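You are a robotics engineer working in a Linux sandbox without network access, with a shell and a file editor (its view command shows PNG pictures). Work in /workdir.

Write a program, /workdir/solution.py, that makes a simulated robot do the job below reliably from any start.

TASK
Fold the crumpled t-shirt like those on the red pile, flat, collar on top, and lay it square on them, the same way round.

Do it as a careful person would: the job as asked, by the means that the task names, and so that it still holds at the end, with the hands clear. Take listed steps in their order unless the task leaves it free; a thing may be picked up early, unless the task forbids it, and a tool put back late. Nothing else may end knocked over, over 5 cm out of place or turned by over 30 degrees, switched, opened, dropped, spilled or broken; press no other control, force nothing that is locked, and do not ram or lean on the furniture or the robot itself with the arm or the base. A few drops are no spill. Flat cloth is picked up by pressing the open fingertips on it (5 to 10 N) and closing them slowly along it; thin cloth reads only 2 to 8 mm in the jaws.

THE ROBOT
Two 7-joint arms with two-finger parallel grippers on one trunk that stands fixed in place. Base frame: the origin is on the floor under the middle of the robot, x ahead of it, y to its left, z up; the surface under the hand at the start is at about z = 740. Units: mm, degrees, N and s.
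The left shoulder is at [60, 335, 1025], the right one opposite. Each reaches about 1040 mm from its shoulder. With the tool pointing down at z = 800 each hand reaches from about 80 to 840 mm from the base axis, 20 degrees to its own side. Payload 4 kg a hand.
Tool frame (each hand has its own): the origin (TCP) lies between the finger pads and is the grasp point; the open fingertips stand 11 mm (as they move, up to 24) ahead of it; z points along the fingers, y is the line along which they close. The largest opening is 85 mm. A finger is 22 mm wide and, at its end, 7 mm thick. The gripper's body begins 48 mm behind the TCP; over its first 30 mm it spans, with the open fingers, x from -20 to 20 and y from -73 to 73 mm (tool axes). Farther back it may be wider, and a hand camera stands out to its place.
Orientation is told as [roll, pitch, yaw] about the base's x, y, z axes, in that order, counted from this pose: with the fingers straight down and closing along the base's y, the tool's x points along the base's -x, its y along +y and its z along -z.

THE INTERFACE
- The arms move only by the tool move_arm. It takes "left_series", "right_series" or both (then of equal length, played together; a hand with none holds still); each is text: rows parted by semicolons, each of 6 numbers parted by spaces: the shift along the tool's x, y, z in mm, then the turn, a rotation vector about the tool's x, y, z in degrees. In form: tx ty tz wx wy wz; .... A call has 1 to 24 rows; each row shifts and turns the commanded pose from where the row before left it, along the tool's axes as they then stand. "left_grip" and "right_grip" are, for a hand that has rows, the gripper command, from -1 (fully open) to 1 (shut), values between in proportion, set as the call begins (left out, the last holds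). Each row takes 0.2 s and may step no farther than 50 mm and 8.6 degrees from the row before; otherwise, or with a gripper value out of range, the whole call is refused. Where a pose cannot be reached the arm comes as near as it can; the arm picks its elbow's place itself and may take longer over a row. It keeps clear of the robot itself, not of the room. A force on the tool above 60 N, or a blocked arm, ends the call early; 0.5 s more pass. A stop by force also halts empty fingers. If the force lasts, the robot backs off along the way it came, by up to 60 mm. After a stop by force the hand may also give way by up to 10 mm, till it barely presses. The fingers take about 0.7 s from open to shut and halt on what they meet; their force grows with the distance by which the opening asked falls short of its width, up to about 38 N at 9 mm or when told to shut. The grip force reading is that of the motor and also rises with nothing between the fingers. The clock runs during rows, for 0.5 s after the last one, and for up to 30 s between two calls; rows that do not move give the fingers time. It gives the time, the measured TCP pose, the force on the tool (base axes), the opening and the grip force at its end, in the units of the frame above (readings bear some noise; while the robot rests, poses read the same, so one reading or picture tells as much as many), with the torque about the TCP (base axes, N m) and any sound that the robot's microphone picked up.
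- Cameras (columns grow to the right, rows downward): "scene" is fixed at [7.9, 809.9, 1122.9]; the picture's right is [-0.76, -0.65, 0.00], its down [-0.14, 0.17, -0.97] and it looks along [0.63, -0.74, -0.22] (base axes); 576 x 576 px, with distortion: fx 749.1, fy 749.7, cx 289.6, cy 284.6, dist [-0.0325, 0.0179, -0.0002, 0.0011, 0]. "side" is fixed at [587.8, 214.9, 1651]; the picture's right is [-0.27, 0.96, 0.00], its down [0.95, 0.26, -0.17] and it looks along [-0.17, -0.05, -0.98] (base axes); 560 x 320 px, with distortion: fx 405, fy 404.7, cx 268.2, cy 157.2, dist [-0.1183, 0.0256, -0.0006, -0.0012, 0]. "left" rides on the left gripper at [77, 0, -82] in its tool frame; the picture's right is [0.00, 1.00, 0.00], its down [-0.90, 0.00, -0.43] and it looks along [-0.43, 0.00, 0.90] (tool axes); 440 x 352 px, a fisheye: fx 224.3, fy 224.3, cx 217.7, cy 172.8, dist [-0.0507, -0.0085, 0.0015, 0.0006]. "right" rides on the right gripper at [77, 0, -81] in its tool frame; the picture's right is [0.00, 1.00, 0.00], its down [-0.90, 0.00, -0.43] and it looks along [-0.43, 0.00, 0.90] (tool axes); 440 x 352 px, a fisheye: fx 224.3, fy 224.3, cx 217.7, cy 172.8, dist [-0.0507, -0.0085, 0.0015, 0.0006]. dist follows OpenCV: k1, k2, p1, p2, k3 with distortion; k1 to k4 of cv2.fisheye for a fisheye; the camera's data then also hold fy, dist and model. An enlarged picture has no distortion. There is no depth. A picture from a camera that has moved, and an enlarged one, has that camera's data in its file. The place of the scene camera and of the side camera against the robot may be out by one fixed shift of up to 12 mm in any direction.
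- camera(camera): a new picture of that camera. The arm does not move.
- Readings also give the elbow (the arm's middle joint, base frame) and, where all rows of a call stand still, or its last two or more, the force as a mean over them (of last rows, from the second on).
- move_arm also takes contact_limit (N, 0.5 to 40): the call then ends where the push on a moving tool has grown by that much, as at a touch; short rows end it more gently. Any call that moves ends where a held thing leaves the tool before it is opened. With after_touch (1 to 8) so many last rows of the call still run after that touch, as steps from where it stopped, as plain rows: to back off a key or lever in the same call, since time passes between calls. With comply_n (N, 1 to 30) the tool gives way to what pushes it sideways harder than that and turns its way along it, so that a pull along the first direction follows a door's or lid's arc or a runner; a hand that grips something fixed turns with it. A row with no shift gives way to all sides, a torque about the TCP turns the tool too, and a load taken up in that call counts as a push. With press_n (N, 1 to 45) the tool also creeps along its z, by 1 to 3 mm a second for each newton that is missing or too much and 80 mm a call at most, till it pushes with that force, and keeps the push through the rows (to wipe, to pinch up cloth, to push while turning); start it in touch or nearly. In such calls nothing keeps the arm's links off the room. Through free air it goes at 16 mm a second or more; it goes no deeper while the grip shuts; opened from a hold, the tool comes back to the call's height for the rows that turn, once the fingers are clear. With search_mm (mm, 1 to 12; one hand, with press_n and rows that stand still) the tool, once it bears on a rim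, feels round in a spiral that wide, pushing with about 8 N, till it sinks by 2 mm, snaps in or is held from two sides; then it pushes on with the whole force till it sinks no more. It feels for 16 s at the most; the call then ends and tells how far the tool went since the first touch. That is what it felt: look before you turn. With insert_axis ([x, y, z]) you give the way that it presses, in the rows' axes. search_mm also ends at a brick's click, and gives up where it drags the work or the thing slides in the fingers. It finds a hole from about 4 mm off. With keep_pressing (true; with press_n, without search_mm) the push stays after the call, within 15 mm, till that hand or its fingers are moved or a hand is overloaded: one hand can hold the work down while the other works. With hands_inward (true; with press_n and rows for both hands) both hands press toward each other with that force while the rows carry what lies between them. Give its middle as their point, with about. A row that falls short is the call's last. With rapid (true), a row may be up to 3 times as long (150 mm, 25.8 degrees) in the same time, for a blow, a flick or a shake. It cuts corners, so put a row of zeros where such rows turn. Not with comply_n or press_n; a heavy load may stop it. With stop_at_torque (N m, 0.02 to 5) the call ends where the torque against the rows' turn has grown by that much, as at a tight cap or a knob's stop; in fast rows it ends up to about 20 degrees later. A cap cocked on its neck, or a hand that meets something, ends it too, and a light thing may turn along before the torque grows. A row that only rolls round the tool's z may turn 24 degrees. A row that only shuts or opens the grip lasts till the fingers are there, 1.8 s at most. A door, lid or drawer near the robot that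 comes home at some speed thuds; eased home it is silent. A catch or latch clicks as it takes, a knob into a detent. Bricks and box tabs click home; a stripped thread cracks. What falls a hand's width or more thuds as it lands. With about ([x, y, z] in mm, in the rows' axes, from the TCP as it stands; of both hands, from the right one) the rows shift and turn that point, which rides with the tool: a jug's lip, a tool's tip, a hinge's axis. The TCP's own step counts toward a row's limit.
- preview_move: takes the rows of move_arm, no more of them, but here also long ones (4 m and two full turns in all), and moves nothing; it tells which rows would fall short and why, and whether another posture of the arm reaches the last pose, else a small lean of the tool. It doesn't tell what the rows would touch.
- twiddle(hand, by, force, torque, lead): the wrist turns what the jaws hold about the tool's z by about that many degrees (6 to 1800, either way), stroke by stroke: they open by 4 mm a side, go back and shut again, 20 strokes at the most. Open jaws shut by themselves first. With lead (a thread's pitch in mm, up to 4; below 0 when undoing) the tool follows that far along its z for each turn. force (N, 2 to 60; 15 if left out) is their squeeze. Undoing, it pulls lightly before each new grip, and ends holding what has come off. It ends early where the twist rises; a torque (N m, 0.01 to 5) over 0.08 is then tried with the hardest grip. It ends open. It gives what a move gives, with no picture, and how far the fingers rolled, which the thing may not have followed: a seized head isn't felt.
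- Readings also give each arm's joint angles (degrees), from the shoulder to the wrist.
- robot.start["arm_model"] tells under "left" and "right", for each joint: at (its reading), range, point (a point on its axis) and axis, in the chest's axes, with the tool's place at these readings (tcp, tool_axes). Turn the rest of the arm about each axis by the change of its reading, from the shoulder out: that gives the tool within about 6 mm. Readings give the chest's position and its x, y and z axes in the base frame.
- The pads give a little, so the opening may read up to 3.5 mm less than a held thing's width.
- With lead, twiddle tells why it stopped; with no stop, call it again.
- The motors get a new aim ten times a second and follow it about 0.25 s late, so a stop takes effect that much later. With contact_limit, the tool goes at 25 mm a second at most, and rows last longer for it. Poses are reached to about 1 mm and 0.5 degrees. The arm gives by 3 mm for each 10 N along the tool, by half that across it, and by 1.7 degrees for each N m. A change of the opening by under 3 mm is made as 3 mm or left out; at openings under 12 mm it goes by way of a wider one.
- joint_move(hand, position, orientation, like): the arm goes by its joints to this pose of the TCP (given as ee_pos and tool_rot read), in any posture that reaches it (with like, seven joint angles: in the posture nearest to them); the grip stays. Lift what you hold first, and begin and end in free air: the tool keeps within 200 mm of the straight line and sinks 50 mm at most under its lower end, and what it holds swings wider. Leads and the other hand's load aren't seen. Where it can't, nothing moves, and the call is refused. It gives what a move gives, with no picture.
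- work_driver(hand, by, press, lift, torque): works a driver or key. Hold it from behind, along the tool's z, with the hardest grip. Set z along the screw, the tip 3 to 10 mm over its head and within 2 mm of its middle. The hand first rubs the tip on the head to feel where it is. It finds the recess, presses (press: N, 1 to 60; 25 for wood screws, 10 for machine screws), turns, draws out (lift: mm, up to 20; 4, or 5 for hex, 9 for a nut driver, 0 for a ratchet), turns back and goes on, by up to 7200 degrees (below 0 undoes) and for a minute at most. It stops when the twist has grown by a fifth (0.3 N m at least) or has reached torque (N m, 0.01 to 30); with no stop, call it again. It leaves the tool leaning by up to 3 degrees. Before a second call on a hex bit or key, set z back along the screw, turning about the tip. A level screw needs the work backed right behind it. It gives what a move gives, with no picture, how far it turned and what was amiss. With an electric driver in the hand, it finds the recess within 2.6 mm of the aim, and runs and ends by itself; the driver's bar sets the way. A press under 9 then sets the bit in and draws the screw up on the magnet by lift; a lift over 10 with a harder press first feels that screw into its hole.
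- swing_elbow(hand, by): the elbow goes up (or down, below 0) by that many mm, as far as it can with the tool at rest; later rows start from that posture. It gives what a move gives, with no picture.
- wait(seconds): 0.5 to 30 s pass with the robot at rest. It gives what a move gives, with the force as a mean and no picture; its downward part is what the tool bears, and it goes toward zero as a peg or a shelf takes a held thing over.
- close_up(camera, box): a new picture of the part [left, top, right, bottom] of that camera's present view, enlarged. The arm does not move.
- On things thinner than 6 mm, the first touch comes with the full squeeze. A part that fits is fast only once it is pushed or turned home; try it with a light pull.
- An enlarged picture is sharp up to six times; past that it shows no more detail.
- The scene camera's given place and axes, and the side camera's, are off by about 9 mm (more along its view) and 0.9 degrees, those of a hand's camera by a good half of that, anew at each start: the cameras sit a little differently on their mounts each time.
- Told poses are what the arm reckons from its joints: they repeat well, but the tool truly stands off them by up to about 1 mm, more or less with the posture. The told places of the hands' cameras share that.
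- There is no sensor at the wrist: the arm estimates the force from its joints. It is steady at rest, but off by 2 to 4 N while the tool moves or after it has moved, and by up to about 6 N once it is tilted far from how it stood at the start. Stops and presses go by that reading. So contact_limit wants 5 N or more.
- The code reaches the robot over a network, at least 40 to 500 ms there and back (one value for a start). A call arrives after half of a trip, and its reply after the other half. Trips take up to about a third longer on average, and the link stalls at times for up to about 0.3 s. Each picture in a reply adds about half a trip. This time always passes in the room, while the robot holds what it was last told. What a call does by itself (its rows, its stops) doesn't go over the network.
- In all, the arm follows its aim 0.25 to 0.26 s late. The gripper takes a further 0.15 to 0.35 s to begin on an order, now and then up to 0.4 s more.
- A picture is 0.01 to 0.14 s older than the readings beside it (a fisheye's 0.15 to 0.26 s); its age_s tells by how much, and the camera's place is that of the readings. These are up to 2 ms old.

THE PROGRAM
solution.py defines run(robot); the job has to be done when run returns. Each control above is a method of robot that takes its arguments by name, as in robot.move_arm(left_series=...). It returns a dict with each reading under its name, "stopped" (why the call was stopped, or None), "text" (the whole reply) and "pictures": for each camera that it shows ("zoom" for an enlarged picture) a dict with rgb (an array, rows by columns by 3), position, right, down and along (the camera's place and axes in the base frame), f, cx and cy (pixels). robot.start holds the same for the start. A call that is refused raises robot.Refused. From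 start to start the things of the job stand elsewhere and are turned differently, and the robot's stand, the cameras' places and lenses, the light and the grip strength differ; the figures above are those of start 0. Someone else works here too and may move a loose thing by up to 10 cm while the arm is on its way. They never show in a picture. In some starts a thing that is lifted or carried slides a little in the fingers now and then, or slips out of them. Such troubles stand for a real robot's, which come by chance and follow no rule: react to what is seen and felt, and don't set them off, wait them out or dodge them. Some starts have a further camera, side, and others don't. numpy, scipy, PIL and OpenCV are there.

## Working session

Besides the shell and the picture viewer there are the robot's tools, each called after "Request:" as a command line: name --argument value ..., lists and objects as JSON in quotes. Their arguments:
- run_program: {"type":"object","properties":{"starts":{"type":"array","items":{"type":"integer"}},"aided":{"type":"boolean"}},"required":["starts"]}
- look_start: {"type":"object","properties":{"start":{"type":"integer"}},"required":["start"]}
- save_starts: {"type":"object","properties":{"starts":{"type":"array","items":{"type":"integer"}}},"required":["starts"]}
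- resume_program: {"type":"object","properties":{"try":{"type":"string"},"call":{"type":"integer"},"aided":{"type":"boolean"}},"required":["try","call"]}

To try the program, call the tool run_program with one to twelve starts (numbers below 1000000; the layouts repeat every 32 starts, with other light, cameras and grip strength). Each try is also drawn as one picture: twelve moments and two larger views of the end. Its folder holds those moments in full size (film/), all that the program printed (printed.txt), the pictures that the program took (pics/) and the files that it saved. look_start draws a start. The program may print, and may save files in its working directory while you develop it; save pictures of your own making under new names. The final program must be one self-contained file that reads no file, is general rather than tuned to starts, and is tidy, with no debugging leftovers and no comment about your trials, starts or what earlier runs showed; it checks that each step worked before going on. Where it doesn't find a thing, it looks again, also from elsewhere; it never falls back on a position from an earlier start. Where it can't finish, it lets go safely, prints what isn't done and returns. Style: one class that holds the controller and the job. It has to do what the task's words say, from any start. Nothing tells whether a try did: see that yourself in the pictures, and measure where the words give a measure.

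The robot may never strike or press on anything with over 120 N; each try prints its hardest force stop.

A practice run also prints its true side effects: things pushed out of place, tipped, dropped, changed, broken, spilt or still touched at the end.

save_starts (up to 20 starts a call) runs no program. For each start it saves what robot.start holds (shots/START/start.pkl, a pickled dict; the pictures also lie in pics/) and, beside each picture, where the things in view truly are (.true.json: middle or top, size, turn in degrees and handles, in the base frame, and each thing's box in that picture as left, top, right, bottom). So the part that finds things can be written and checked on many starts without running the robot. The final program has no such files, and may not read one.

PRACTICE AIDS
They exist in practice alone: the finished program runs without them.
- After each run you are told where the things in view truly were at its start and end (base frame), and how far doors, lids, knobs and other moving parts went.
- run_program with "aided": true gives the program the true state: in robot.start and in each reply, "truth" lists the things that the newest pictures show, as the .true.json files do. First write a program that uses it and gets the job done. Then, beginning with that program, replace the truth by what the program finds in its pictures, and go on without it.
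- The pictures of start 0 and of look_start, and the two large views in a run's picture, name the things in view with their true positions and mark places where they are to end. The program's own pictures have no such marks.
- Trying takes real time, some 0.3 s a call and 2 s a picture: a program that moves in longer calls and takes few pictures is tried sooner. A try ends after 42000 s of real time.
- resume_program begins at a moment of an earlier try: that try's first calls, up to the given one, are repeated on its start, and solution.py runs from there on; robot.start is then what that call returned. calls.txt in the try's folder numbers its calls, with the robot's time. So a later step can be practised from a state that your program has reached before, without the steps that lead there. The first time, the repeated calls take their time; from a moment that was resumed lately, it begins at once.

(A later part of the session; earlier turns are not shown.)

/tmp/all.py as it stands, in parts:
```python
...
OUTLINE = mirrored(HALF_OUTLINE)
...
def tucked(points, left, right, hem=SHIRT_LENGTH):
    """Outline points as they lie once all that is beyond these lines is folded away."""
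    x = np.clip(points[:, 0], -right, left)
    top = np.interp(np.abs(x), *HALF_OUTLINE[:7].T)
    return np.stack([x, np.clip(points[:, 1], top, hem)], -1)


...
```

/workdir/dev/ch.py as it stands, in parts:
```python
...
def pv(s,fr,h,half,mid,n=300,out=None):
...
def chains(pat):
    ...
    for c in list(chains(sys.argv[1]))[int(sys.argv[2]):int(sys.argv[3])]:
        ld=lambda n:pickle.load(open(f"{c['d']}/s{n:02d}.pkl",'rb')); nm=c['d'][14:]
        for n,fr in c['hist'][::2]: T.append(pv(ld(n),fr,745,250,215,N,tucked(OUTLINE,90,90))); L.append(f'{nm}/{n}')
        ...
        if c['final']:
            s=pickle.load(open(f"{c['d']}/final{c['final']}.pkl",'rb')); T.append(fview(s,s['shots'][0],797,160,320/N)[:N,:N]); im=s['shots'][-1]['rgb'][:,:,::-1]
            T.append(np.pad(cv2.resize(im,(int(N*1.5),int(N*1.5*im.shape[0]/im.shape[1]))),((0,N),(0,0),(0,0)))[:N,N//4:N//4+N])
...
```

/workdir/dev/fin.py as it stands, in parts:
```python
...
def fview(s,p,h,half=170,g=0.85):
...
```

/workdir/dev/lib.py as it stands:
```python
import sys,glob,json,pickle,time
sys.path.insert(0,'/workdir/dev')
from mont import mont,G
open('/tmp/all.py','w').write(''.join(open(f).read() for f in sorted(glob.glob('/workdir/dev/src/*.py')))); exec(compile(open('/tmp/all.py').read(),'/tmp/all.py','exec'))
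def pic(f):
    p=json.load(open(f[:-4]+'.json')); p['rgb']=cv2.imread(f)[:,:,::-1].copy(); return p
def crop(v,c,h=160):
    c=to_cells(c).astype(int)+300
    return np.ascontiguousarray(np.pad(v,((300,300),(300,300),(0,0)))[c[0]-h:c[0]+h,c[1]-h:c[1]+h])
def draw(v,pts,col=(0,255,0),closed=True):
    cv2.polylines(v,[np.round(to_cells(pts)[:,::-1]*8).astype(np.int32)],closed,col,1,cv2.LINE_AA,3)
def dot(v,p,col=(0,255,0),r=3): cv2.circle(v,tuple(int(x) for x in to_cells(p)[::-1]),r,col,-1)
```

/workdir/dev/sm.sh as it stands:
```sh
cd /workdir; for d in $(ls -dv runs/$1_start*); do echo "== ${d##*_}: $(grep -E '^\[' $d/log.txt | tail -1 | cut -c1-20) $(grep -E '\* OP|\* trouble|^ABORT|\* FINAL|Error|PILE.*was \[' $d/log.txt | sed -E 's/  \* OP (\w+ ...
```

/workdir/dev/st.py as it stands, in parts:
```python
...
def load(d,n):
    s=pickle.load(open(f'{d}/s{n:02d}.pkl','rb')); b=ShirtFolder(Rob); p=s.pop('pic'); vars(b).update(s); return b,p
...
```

Request:
run_program --starts '[32,33,34,36,38,39,41,42,47,51,55,59]' --aided true

```text
start 32: the program ran to its end; ended at 1080 s after 395 calls; force stops 0; side effects: none; picture: runs/029_start32/film.png
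truly, at the start (base frame, mm): red kids t-shirt middle [618.0, 325.0, 766.0], its own corners (two of the hem, then the upper outer ends) [[637.0, 324.0, 741.0], [586.0, 369.0, 741.0], [555.0, 396.0, 745.0], [703.0, 276.0, 741.0]], the middle of its top edge [582.0, 435.0, 741.0], 24% lying open; folded kids t-shirt middle [595.0, -15.0, 771.0], turned -96.0 degrees; folded kids t-shirt middle [605.0, -18.0, 750.0], turned -98.0 degrees
truly, at the end (base frame, mm): red kids t-shirt middle [586.0, -10.0, 796.0], its own corners (two of the hem, then the upper outer ends) [[690.0, 38.0, 787.0], [667.0, -99.0, 783.0], [628.0, 14.0, 794.0], [598.0, -23.0, 790.0]], the middle of its top edge [703.0, -31.0, 783.0], 29% lying open

start 33: the program ran to its end; ended at 1007 s after 377 calls; force stops 0; side effects: none; picture: runs/029_start33/film.png
truly, at the start (base frame, mm): red kids t-shirt middle [451.0, -53.0, 766.0], its own corners (two of the hem, then the upper outer ends) [[467.0, -63.0, 741.0], [445.0, 0.0, 741.0], [430.0, 40.0, 745.0], [502.0, -138.0, 741.0]], the middle of its top edge [472.0, 60.0, 741.0], 24% lying open; folded kids t-shirt middle [396.0, -361.0, 771.0], turned -109.0 degrees; folded kids t-shirt middle [406.0, -359.0, 750.0], turned -112.0 degrees
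truly, at the end (base frame, mm): red kids t-shirt middle [376.0, -357.0, 796.0], its own corners (two of the hem, then the upper outer ends) [[498.0, -309.0, 787.0], [448.0, -443.0, 788.0], [411.0, -390.0, 799.0], [399.0, -380.0, 802.0]], the middle of its top edge [480.0, -399.0, 784.0], 28% lying open; folded kids t-shirt middle [396.0, -361.0, 771.0], turned -109.0 degrees; folded kids t-shirt middle [406.0, -359.0, 750.0], turned -112.0 degrees

start 34: the program ran to its end; ended at 997 s after 377 calls; force stops 0; side effects: none; picture: runs/029_start34/film.png
truly, at the start (base frame, mm): red kids t-shirt middle [605.0, 61.0, 766.0], its own corners (two of the hem, then the upper outer ends) [[621.0, 49.0, 741.0], [604.0, 114.0, 741.0], [593.0, 155.0, 745.0], [648.0, -28.0, 741.0]], the middle of its top edge [637.0, 171.0, 741.0], 24% lying open; folded kids t-shirt middle [640.0, -241.0, 771.0], turned -60.0 degrees; folded kids t-shirt middle [646.0, -236.0, 750.0], turned -63.0 degrees
truly, at the end (base frame, mm): red kids t-shirt middle [626.0, -247.0, 798.0], its own corners (two of the hem, then the upper outer ends) [[678.0, -151.0, 787.0], [736.0, -265.0, 785.0], [642.0, -226.0, 786.0], [690.0, -247.0, 804.0]], the middle of its top edge [725.0, -196.0, 784.0], 28% lying open

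start 36: the program ran to its end; ended at 866 s after 362 calls; force stops 0; side effects: none; picture: runs/029_start36/film.png
truly, at the start (base frame, mm): red kids t-shirt middle [492.0, 9.0, 766.0], its own corners (two of the hem, then the upper outer ends) [[507.0, -4.0, 741.0], [494.0, 62.0, 741.0], [486.0, 103.0, 745.0], [530.0, -83.0, 741.0]], the middle of its top edge [531.0, 117.0, 741.0], 24% lying open; folded kids t-shirt middle [530.0, -348.0, 771.0], turned -123.0 degrees; folded kids t-shirt middle [538.0, -346.0, 750.0], turned -125.0 degrees
truly, at the end (base frame, mm): red kids t-shirt middle [520.0, -340.0, 797.0], its own corners (two of the hem, then the upper outer ends) [[609.0, -347.0, 785.0], [564.0, -416.0, 788.0], [582.0, -338.0, 798.0], [554.0, -388.0, 813.0]], the middle of its top edge [616.0, -416.0, 783.0], 28% lying open; folded kids t-shirt middle [529.0, -347.0, 771.0], turned -122.0 degrees; folded kids t-shirt middle [538.0, -345.0, 750.0], turned -125.0 degrees

start 38: the program ran to its end; ended at 987 s after 369 calls; force stops 0; side effects: none; picture: runs/029_start38/film.png
truly, at the start (base frame, mm): red kids t-shirt middle [619.0, 192.0, 766.0], its own corners (two of the hem, then the upper outer ends) [[635.0, 182.0, 741.0], [613.0, 245.0, 741.0], [598.0, 285.0, 745.0], [670.0, 107.0, 741.0]], the middle of its top edge [641.0, 305.0, 741.0], 24% lying open; folded kids t-shirt middle [650.0, -76.0, 771.0], turned -122.0 degrees
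truly, at the end (base frame, mm): red kids t-shirt middle [635.0, -68.0, 797.0], its own corners (two of the hem, then the upper outer ends) [[745.0, -73.0, 787.0], [682.0, -154.0, 783.0], [697.0, -71.0, 790.0], [658.0, -111.0, 800.0]], the middle of its top edge [720.0, -129.0, 783.0], 27% lying open

start 39: the program ran to its end; ended at 1179 s after 440 calls; force stops 0; side effects: none; picture: runs/029_start39/film.png
truly, at the start (base frame, mm): red kids t-shirt middle [610.0, 398.0, 766.0], its own corners (two of the hem, then the upper outer ends) [[627.0, 390.0, 741.0], [598.0, 451.0, 741.0], [580.0, 489.0, 745.0], [669.0, 319.0, 741.0]], the middle of its top edge [620.0, 513.0, 741.0], 24% lying open; folded kids t-shirt middle [617.0, 122.0, 771.0], turned -111.0 degrees; folded kids t-shirt middle [627.0, 125.0, 750.0], turned -114.0 degrees
truly, at the end (base frame, mm): red kids t-shirt middle [559.0, -139.0, 746.0], its own corners (two of the hem, then the upper outer ends) [[386.0, 7.0, 762.0], [308.0, -193.0, 746.0], [593.0, -311.0, 741.0], [715.0, -61.0, 758.0]], the middle of its top edge [753.0, -186.0, 747.0], 84% lying open; folded kids t-shirt middle [617.0, 122.0, 771.0], turned -111.0 degrees; folded kids t-shirt middle [627.0, 125.0, 750.0], turned -114.0 degrees

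start 41: the program ran to its end; ended at 1111 s after 460 calls; force stops 0; side effects: none; picture: runs/029_start41/film.png
truly, at the start (base frame, mm): red kids t-shirt middle [473.0, 390.0, 766.0], its own corners (two of the hem, then the upper outer ends) [[492.0, 390.0, 741.0], [441.0, 433.0, 741.0], [409.0, 460.0, 745.0], [560.0, 342.0, 741.0]], the middle of its top edge [435.0, 499.0, 741.0], 24% lying open; folded kids t-shirt middle [400.0, 86.0, 771.0], turned -117.0 degrees; folded kids t-shirt middle [409.0, 90.0, 750.0], turned -120.0 degrees
truly, at the end (base frame, mm): red kids t-shirt middle [390.0, 95.0, 797.0], its own corners (two of the hem, then the upper outer ends) [[482.0, 98.0, 783.0], [448.0, 10.0, 794.0], [447.0, 97.0, 794.0], [419.0, 43.0, 789.0]], the middle of its top edge [491.0, 38.0, 783.0], 29% lying open

start 42: the program ran to its end; ended at 1453 s after 499 calls; force stops 0; side effects: none; picture: runs/029_start42/film.png
truly, at the start (base frame, mm): red kids t-shirt middle [586.0, 334.0, 766.0], its own corners (two of the hem, then the upper outer ends) [[605.0, 330.0, 741.0], [563.0, 383.0, 741.0], [537.0, 416.0, 745.0], [661.0, 270.0, 741.0]], the middle of its top edge [571.0, 448.0, 741.0], 24% lying open; folded kids t-shirt middle [487.0, 22.0, 771.0], turned -95.0 degrees; folded kids t-shirt middle [497.0, 20.0, 750.0], turned -98.0 degrees
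truly, at the end (base frame, mm): red kids t-shirt middle [580.0, 372.0, 746.0], its own corners (two of the hem, then the upper outer ends) [[385.0, 222.0, 742.0], [376.0, 516.0, 742.0], [665.0, 613.0, 758.0], [672.0, 138.0, 751.0]], the middle of its top edge [586.0, 371.0, 746.0], 70% lying open; folded kids t-shirt middle [487.0, 22.0, 771.0], turned -95.0 degrees; folded kids t-shirt middle [497.0, 20.0, 750.0], turned -98.0 degrees

start 47: the program ran to its end; ended at 1060 s after 374 calls; force stops 0; side effects: none; picture: runs/029_start47/film.png
truly, at the start (base frame, mm): red kids t-shirt middle [491.0, 344.0, 766.0], its own corners (two of the hem, then the upper outer ends) [[507.0, 333.0, 741.0], [488.0, 397.0, 741.0], [475.0, 437.0, 745.0], [537.0, 256.0, 741.0]], the middle of its top edge [519.0, 455.0, 741.0], 24% lying open; folded kids t-shirt middle [471.0, 63.0, 771.0], turned -72.0 degrees; folded kids t-shirt middle [480.0, 74.0, 750.0], turned -75.0 degrees
truly, at the end (base frame, mm): red kids t-shirt middle [453.0, 52.0, 797.0], its own corners (two of the hem, then the upper outer ends) [[501.0, 110.0, 783.0], [540.0, 1.0, 784.0], [493.0, 73.0, 787.0], [472.0, 93.0, 791.0]], the middle of its top edge [571.0, 83.0, 785.0], 31% lying open

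start 51: the program ran to its end; ended at 954 s after 408 calls; force stops 0; side effects: none; picture: runs/029_start51/film.png
truly, at the start (base frame, mm): red kids t-shirt middle [514.0, 41.0, 766.0], its own corners (two of the hem, then the upper outer ends) [[533.0, 37.0, 741.0], [491.0, 90.0, 741.0], [465.0, 122.0, 745.0], [590.0, -23.0, 741.0]], the middle of its top edge [498.0, 155.0, 741.0], 24% lying open; folded kids t-shirt middle [511.0, -313.0, 771.0], turned -66.0 degrees; folded kids t-shirt middle [519.0, -307.0, 750.0], turned -68.0 degrees
truly, at the end (base frame, mm): red kids t-shirt middle [498.0, -319.0, 799.0], its own corners (two of the hem, then the upper outer ends) [[566.0, -238.0, 794.0], [588.0, -308.0, 785.0], [552.0, -272.0, 793.0], [542.0, -328.0, 809.0]], the middle of its top edge [600.0, -276.0, 784.0], 26% lying open; folded kids t-shirt middle [512.0, -313.0, 771.0], turned -66.0 degrees; folded kids t-shirt middle [519.0, -307.0, 750.0], turned -68.0 degrees

start 55: the program ran to its end; ended at 1185 s after 389 calls; force stops 0; side effects: none; picture: runs/029_start55/film.png
truly, at the start (base frame, mm): red kids t-shirt middle [603.0, -99.0, 766.0], its own corners (two of the hem, then the upper outer ends) [[622.0, -103.0, 741.0], [581.0, -50.0, 741.0], [555.0, -17.0, 745.0], [678.0, -164.0, 741.0]], the middle of its top edge [589.0, 15.0, 741.0], 24% lying open; folded kids t-shirt middle [504.0, -396.0, 771.0], turned -70.0 degrees; folded kids t-shirt middle [512.0, -386.0, 750.0], turned -73.0 degrees
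truly, at the end (base frame, mm): red kids t-shirt middle [485.0, -401.0, 798.0], its own corners (two of the hem, then the upper outer ends) [[562.0, -327.0, 792.0], [588.0, -416.0, 790.0], [514.0, -373.0, 787.0], [535.0, -410.0, 795.0]], the middle of its top edge [584.0, -362.0, 785.0], 26% lying open; folded kids t-shirt middle [503.0, -396.0, 771.0], turned -70.0 degrees; folded kids t-shirt middle [512.0, -386.0, 750.0], turned -73.0 degrees

start 59: the program ran to its end; ended at 1132 s after 414 calls; force stops 0; side effects: promo shirt is still touched; picture: runs/029_start59/film.png
truly, at the start (base frame, mm): red kids t-shirt middle [588.0, 283.0, 766.0], its own corners (two of the hem, then the upper outer ends) [[607.0, 280.0, 741.0], [562.0, 329.0, 741.0], [533.0, 360.0, 745.0], [668.0, 225.0, 741.0]], the middle of its top edge [564.0, 395.0, 741.0], 24% lying open; folded kids t-shirt middle [530.0, -66.0, 771.0], turned -69.0 degrees; folded kids t-shirt middle [538.0, -57.0, 750.0], turned -72.0 degrees
truly, at the end (base frame, mm): red kids t-shirt middle [652.0, 411.0, 747.0], its own corners (two of the hem, then the upper outer ends) [[651.0, 136.0, 741.0], [457.0, 356.0, 750.0], [627.0, 531.0, 756.0], [535.0, 396.0, 748.0]], the middle of its top edge [720.0, 571.0, 753.0], 52% lying open; folded kids t-shirt middle [538.0, -57.0, 750.0], turned -72.0 degrees; folded kids t-shirt middle [530.0, -66.0, 771.0], turned -69.0 degrees
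```

```bash
cd /workdir; sh dev/sm.sh 029; grep -h "\* FINAL" runs/029_*/log.txt >/dev/null; for d in $(ls -dv runs/029_*); do grep "\* FINAL" $d/log.txt | sed "s/  \* FINAL/${d##*start}/" | cut -c1-230; done; python3 dev/fin.py 'runs/029_*' 5 0.9
```

```text
== start32: [ 8537] #393 t=1079. strip sp sp [!the cloth slipped from the fingers] sp sp hem sh tuck tuck stack FINAL take_back sp hem [!the cloth slipped from the fingers] sp sp hem tuck tuck stack FINAL ABORT done 
== start33: [ 8223] #377 t=1006. strip sp sp sp hem tuck tuck stack FINAL take_back sp hem sp hem turn hem tuck tuck stack FINAL ABORT done 
== start34: [ 7263] #376 t=996.6 strip [!the cloth slipped from the fingers] strip sp sp sp hem turn hem tuck tuck stack FINAL take_back sp hem sh tuck tuck stack FINAL ABORT done 
== start36: [ 8003] #362 t=866.0 strip sp sp hem turn tuck tuck stack FINAL take_back sp sp sp hem turn tuck tuck stack FINAL ABORT done 
== start38: [ 7961] #369 t=987.4 strip sp sp sp sp hem tuck tuck stack FINAL take_back sp sp sp hem sh tuck tuck stack FINAL ABORT done 
== start39: [ 9499] #439 t=1173. strip sp sp [!the cloth slipped from the fingers] sp sp sp hem tuck tuck stack FINAL take_back sp sp hem sp hem strip sp sp hem turn hem ABORT time 
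== start41: [ 9232] #460 t=1110. strip [!the cloth slipped from the fingers] strip sp sp sp sp strip sp sp hem turn hem tuck tuck stack FINAL take_back sp sp sp hem tuck tuck stack FINAL ABORT done 
== start42: [ 9499] #494 t=1448. strip sp sp hem sh hem sh hem [!the arm stopped in row 2 (left hand): the held thing left the tool; th] tuck tuck stack FINAL take_back sp hem tuck tuck stack [!the left hand fell short] strip sp sp hem [!the arms would fall short] strip sp sp hem ABORT time 
== start47: [ 7992] #374 t=1059. strip sp sp sp hem turn hem sh tuck tuck stack FINAL take_back sp hem tuck tuck stack FINAL ABORT done 
== start51: [ 7897] #408 t=953.8 strip sp sp sp hem tuck tuck stack FINAL take_back sp [!the cloth slipped from the fingers] sp hem sh [!the arm stopped in row 2 (right hand): the held thing left the tool; t] hem sh hem tuck tuck stack FINAL ABORT done 
== start55: [ 8570] #389 t=1185. strip sp sp sp hem tuck tuck stack [!a pinch missed the cloth] strip sp sp hem turn hem sh hem tuck tuck stack FINAL ABORT done 
== start59: [ 9464] #410 t=1128. strip sp [!the arm stopped in row 1 (right hand): the held thing left the tool; t] sp sp sp hem [!the arms would fall short] strip sp sp hem [!the arms would fall short] strip sp sp sp sp strip sp hem tuck tuck stack [!the arm stopped in row 3 (left hand): the arm was blocked (arm near th] strip sp ABORT time 
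32 1 {'ize is off': 0.32, 'sticks out': 0.47, "n't square": 0.55, 'the middle': 0.25, 'es are off': 0.28, 'lies askew': 0.0} pile [705.2 -25.5  -6.4] [176.8 217.9] 774 par t2 a58 l0
32 2 {'ize is off': 0.68, 'sticks out': 0.75, "n't square": 0.5, 'the middle': 0.14, 'es are off': 0.54, 'lies askew': 0.37} pile [705.1 -25.6  -6.4] [176.8 217.9] 774 par t2 a66 l15
33 1 {'ize is off': 0.8, 'sticks out': 0.58, "n't square": 0.62, 'the middle': 0.06, 'es are off': 0.66, 'lies askew': 0.11} pile [ 500.  -396.2  340.4] [177.8 219.3] 778 par t2 a66 l0
33 2 {'ize is off': 0.92, 'sticks out': 0.72, "n't square": 1.06, 'the middle': 0.59, 'es are off': 0.57, 'lies askew': 0.24} pile [ 499.9 -396.2  340.3] [177.8 219.3] 778 par t2 a58 l15
34 1 {'ize is off': 0.42, 'sticks out': 0.7, "n't square": 0.61, 'the middle': 0.29, 'es are off': 0.46, 'lies askew': 0.02} pile [ 736.2 -188.4   28.9] [177.  217.6] 776 par t2 a58 l15
34 2 {'ize is off': 1.01, 'sticks out': 1.19, "n't square": 0.92, 'the middle': 0.17, 'es are off': 0.89, 'lies askew': 0.44} pile [ 736.3 -187.7   29.1] [177.  217.6] 776 par t2 a66 l0
36 1 {'ize is off': 0.86, 'sticks out': 0.98, "n't square": 1.14, 'the middle': 0.41, 'es are off': 1.32, 'lies askew': 0.99} pile [ 623.8 -408.6  -33.5] [178.4 220.9] 771 par t2 a58 l0
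36 2 {'ize is off': 1.01, 'sticks out': 1.04, "n't square": 0.74, 'the middle': 0.21, 'es are off': 0.73, 'lies askew': 0.03} pile [ 623.8 -408.6  326.4] [178.4 220.9] 771 par t2 a66 l15
38 1 {'ize is off': 0.76, 'sticks out': 0.57, "n't square": 0.59, 'the middle': 0.29, 'es are off': 0.54, 'lies askew': 0.17} pile [ 742.2 -133.3  328.2] [175.8 217.5] 773 par t2 a58 l15
38 2 {'ize is off': 1.42, 'sticks out': 1.09, "n't square": 1.17, 'the middle': 0.4, 'es are off': 0.95, 'lies askew': 0.87} pile [ 742.3 -133.2  -31.8] [175.8 217.5] 773 par t2 a66 l0
39 1 {'ize is off': 0.76, 'sticks out': 0.85, "n't square": 0.71, 'the middle': 0.08, 'es are off': 0.63, 'lies askew': 0.21} pile [720.2  83.1 -21.3] [175.6 217.1] 780 par t2 a66 l15
41 1 {'ize is off': 0.98, 'sticks out': 0.55, "n't square": 1.48, 'the middle': 0.63, 'es are off': 0.74, 'lies askew': 0.7} pile [500.   35.6 332.7] [178.9 220.8] 778 par t2 a66 l0
41 2 {'ize is off': 0.79, 'sticks out': 1.0, "n't square": 0.5, 'the middle': 0.22, 'es are off': 0.56, 'lies askew': 0.02} pile [500.1  36.9 -27. ] [178.9 220.8] 778 par t2 a58 l15
42 1 {'ize is off': 0.32, 'sticks out': 0.64, "n't square": 0.4, 'the middle': 0.12, 'es are off': 0.45, 'lies askew': 0.3} pile [596.5  13.3  -5.1] [178.3 219.9] 776 par t2 a58 l15
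47 1 {'ize is off': 1.3, 'sticks out': 1.78, "n't square": 0.79, 'the middle': 0.67, 'es are off': 0.92, 'lies askew': 0.44} pile [578.9  97.3  16.9] [181.1 223.4] 776 par t2 a66 l15
47 2 {'ize is off': 1.52, 'sticks out': 0.7, "n't square": 0.86, 'the middle': 0.64, 'es are off': 1.2, 'lies askew': 0.68} pile [579.2  97.9  17.4] [181.1 223.4] 776 par t2 a58 l0
51 1 {'ize is off': 0.72, 'sticks out': 0.92, "n't square": 0.56, 'the middle': 0.09, 'es are off': 0.86, 'lies askew': 0.08} pile [ 611.7 -267.7   24. ] [176.6 217.3] 779 par t2 a66 l15
51 2 {'ize is off': 0.47, 'sticks out': 1.35, "n't square": 0.7, 'the middle': 0.67, 'es are off': 0.66, 'lies askew': 0.1} pile [ 611.4 -267.4   24. ] [176.6 217.3] 779 par t2 a58 l0
55 1 {'ize is off': 0.54, 'sticks out': 0.35, "n't square": 0.71, 'the middle': 0.09, 'es are off': 0.5, 'lies askew': 0.25} pile [ 603.7 -357.6   19.8] [174.4 214.5] 780 par t2 a66 l15
```

View /workdir/dev/v.png

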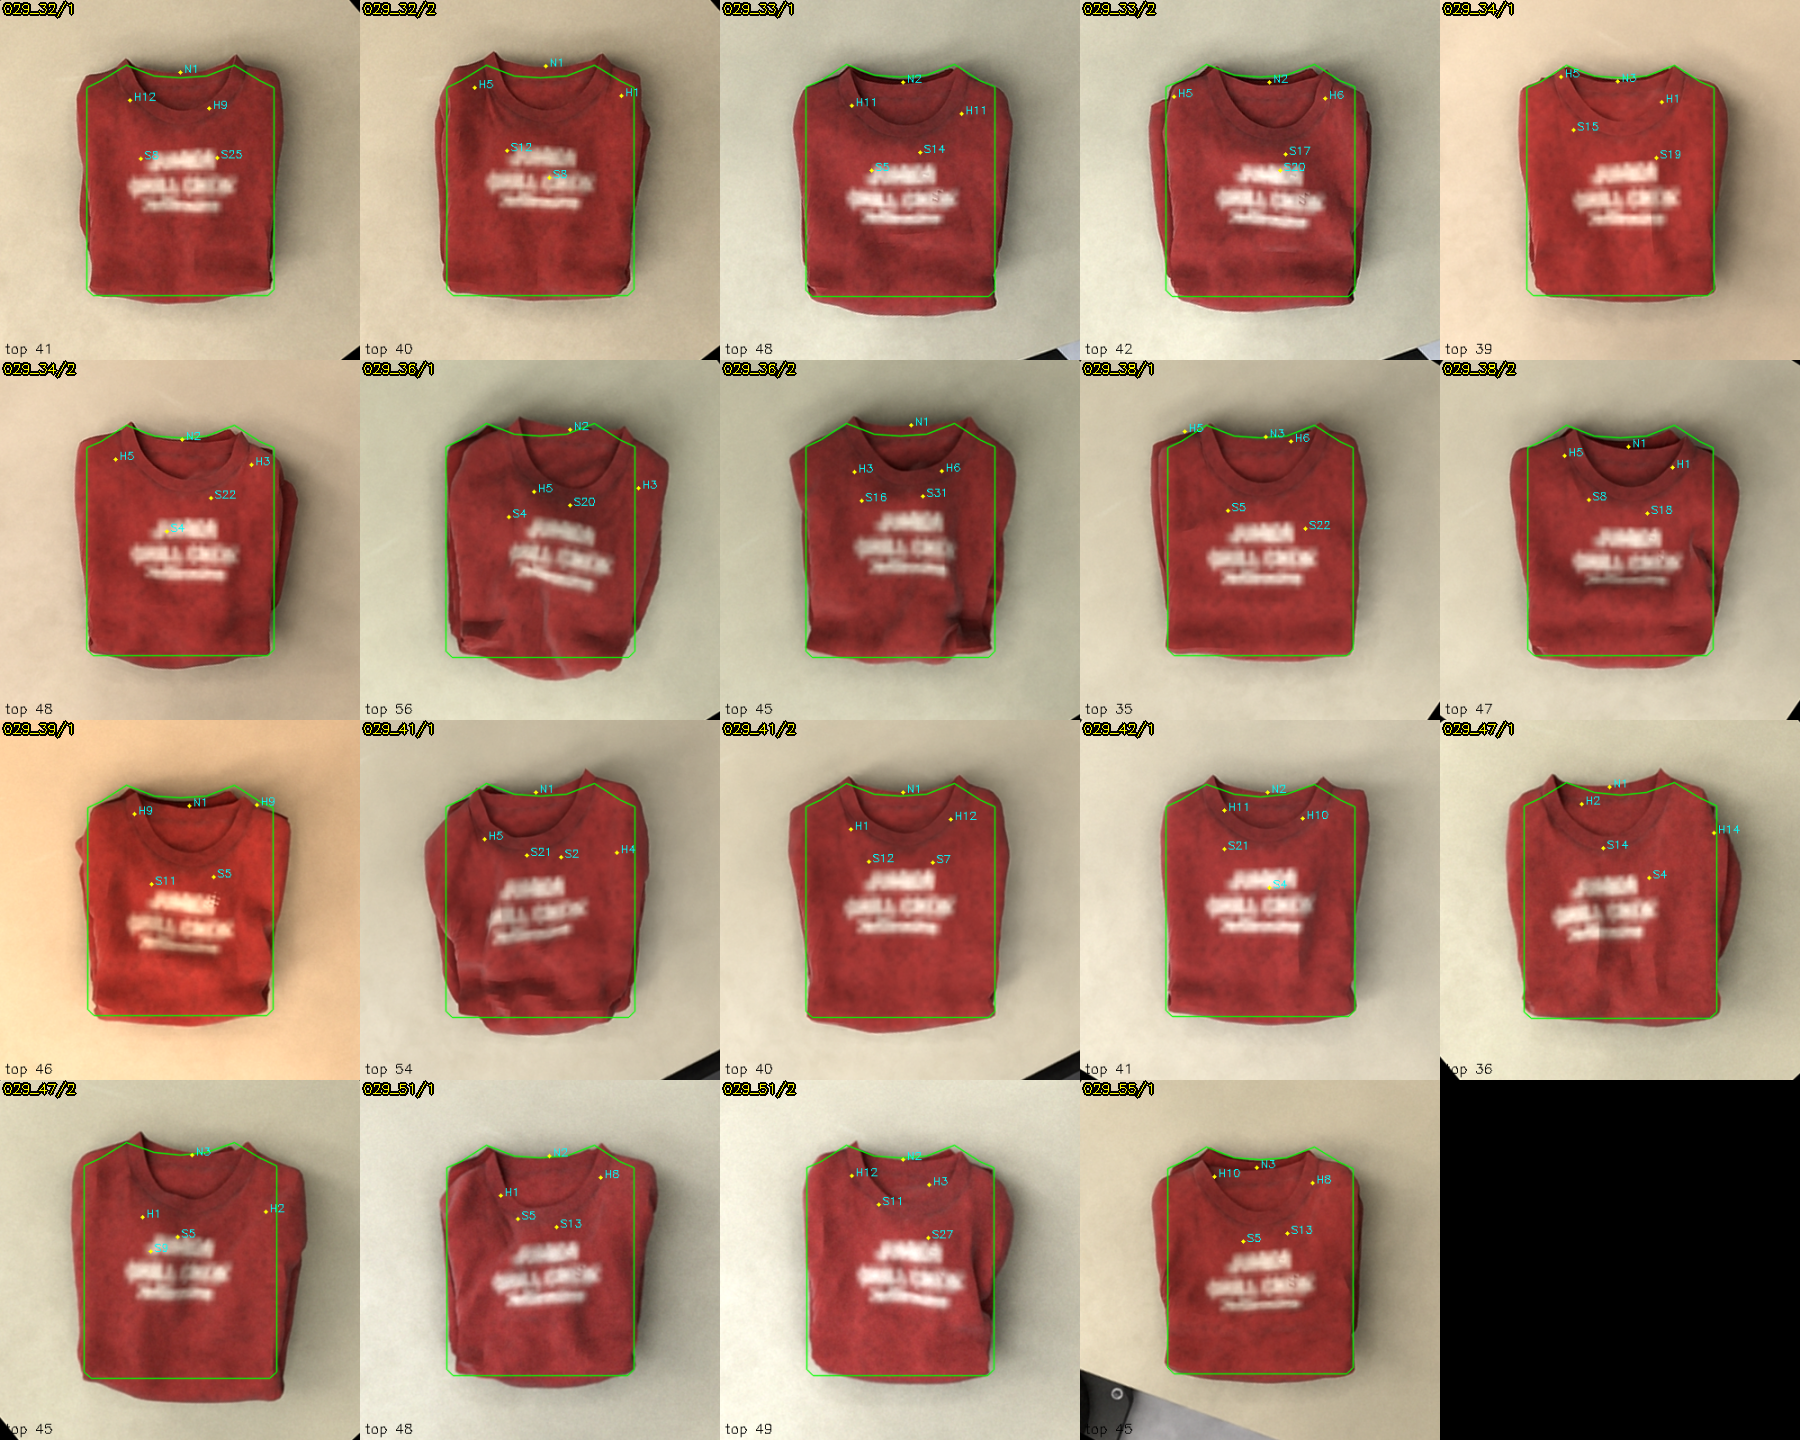

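```bash
cd /workdir; python3 dev/fin.py 'runs/029_*' 5 0.82 side; cp dev/v.png dev/v1.png; cat > dev/ch2.py <<'E'
from ch import *
T=[];L=[];N=300
for c in [c for c in chains(sys.argv[1]) if c['final']][int(sys.argv[2]):int(sys.argv[3])]:
    ld=lambda n:pickle.load(open(f"{c['d']}/s{n:02d}.pkl",'rb')); nm=c['d'][14:]
    (n0,f0),_,(n2,f2)=c['hist']
    T.append(pv(ld(n0),f0,745,250,215,N,tucked(OUTLINE,90,90))); L.append(f'{nm}/{n0}')
    T.append(pv(ld(n2),c['frame'],748,250,215,N,tucked(OUTLINE,89,89))[:,75:225]); L.append('')
    s=pickle.load(open(f"{c['d']}/final{c['final']}.pkl",'rb')); T.append(fview(s,s['shots'][0],797,150,1.0)[:N,25:275]); L.append(' '.join(c['par'].split()[-3:]))
    T[-3:]=[np.hstack(T[-3:])]; L[-3:]=[L[-3]+' '+L[-1]]
R=[np.hstack([cv2.putText(np.ascontiguousarray(t),l,(3,14),0,0.5,(255,255,0),1) for t,l in list(zip(T,L))[i:i+3]]+[0*T[0]]*(3-len(T[i:i+3]))) for i in range(0,len(T),3)]
cv2.imwrite('dev/v.png',cv2.resize(np.vstack(R),None,fx=0.92,fy=0.92,interpolation=cv2.INTER_AREA))
E
python3 dev/ch2.py 'runs/029_*' 0 21
```

```text
(no output)
```

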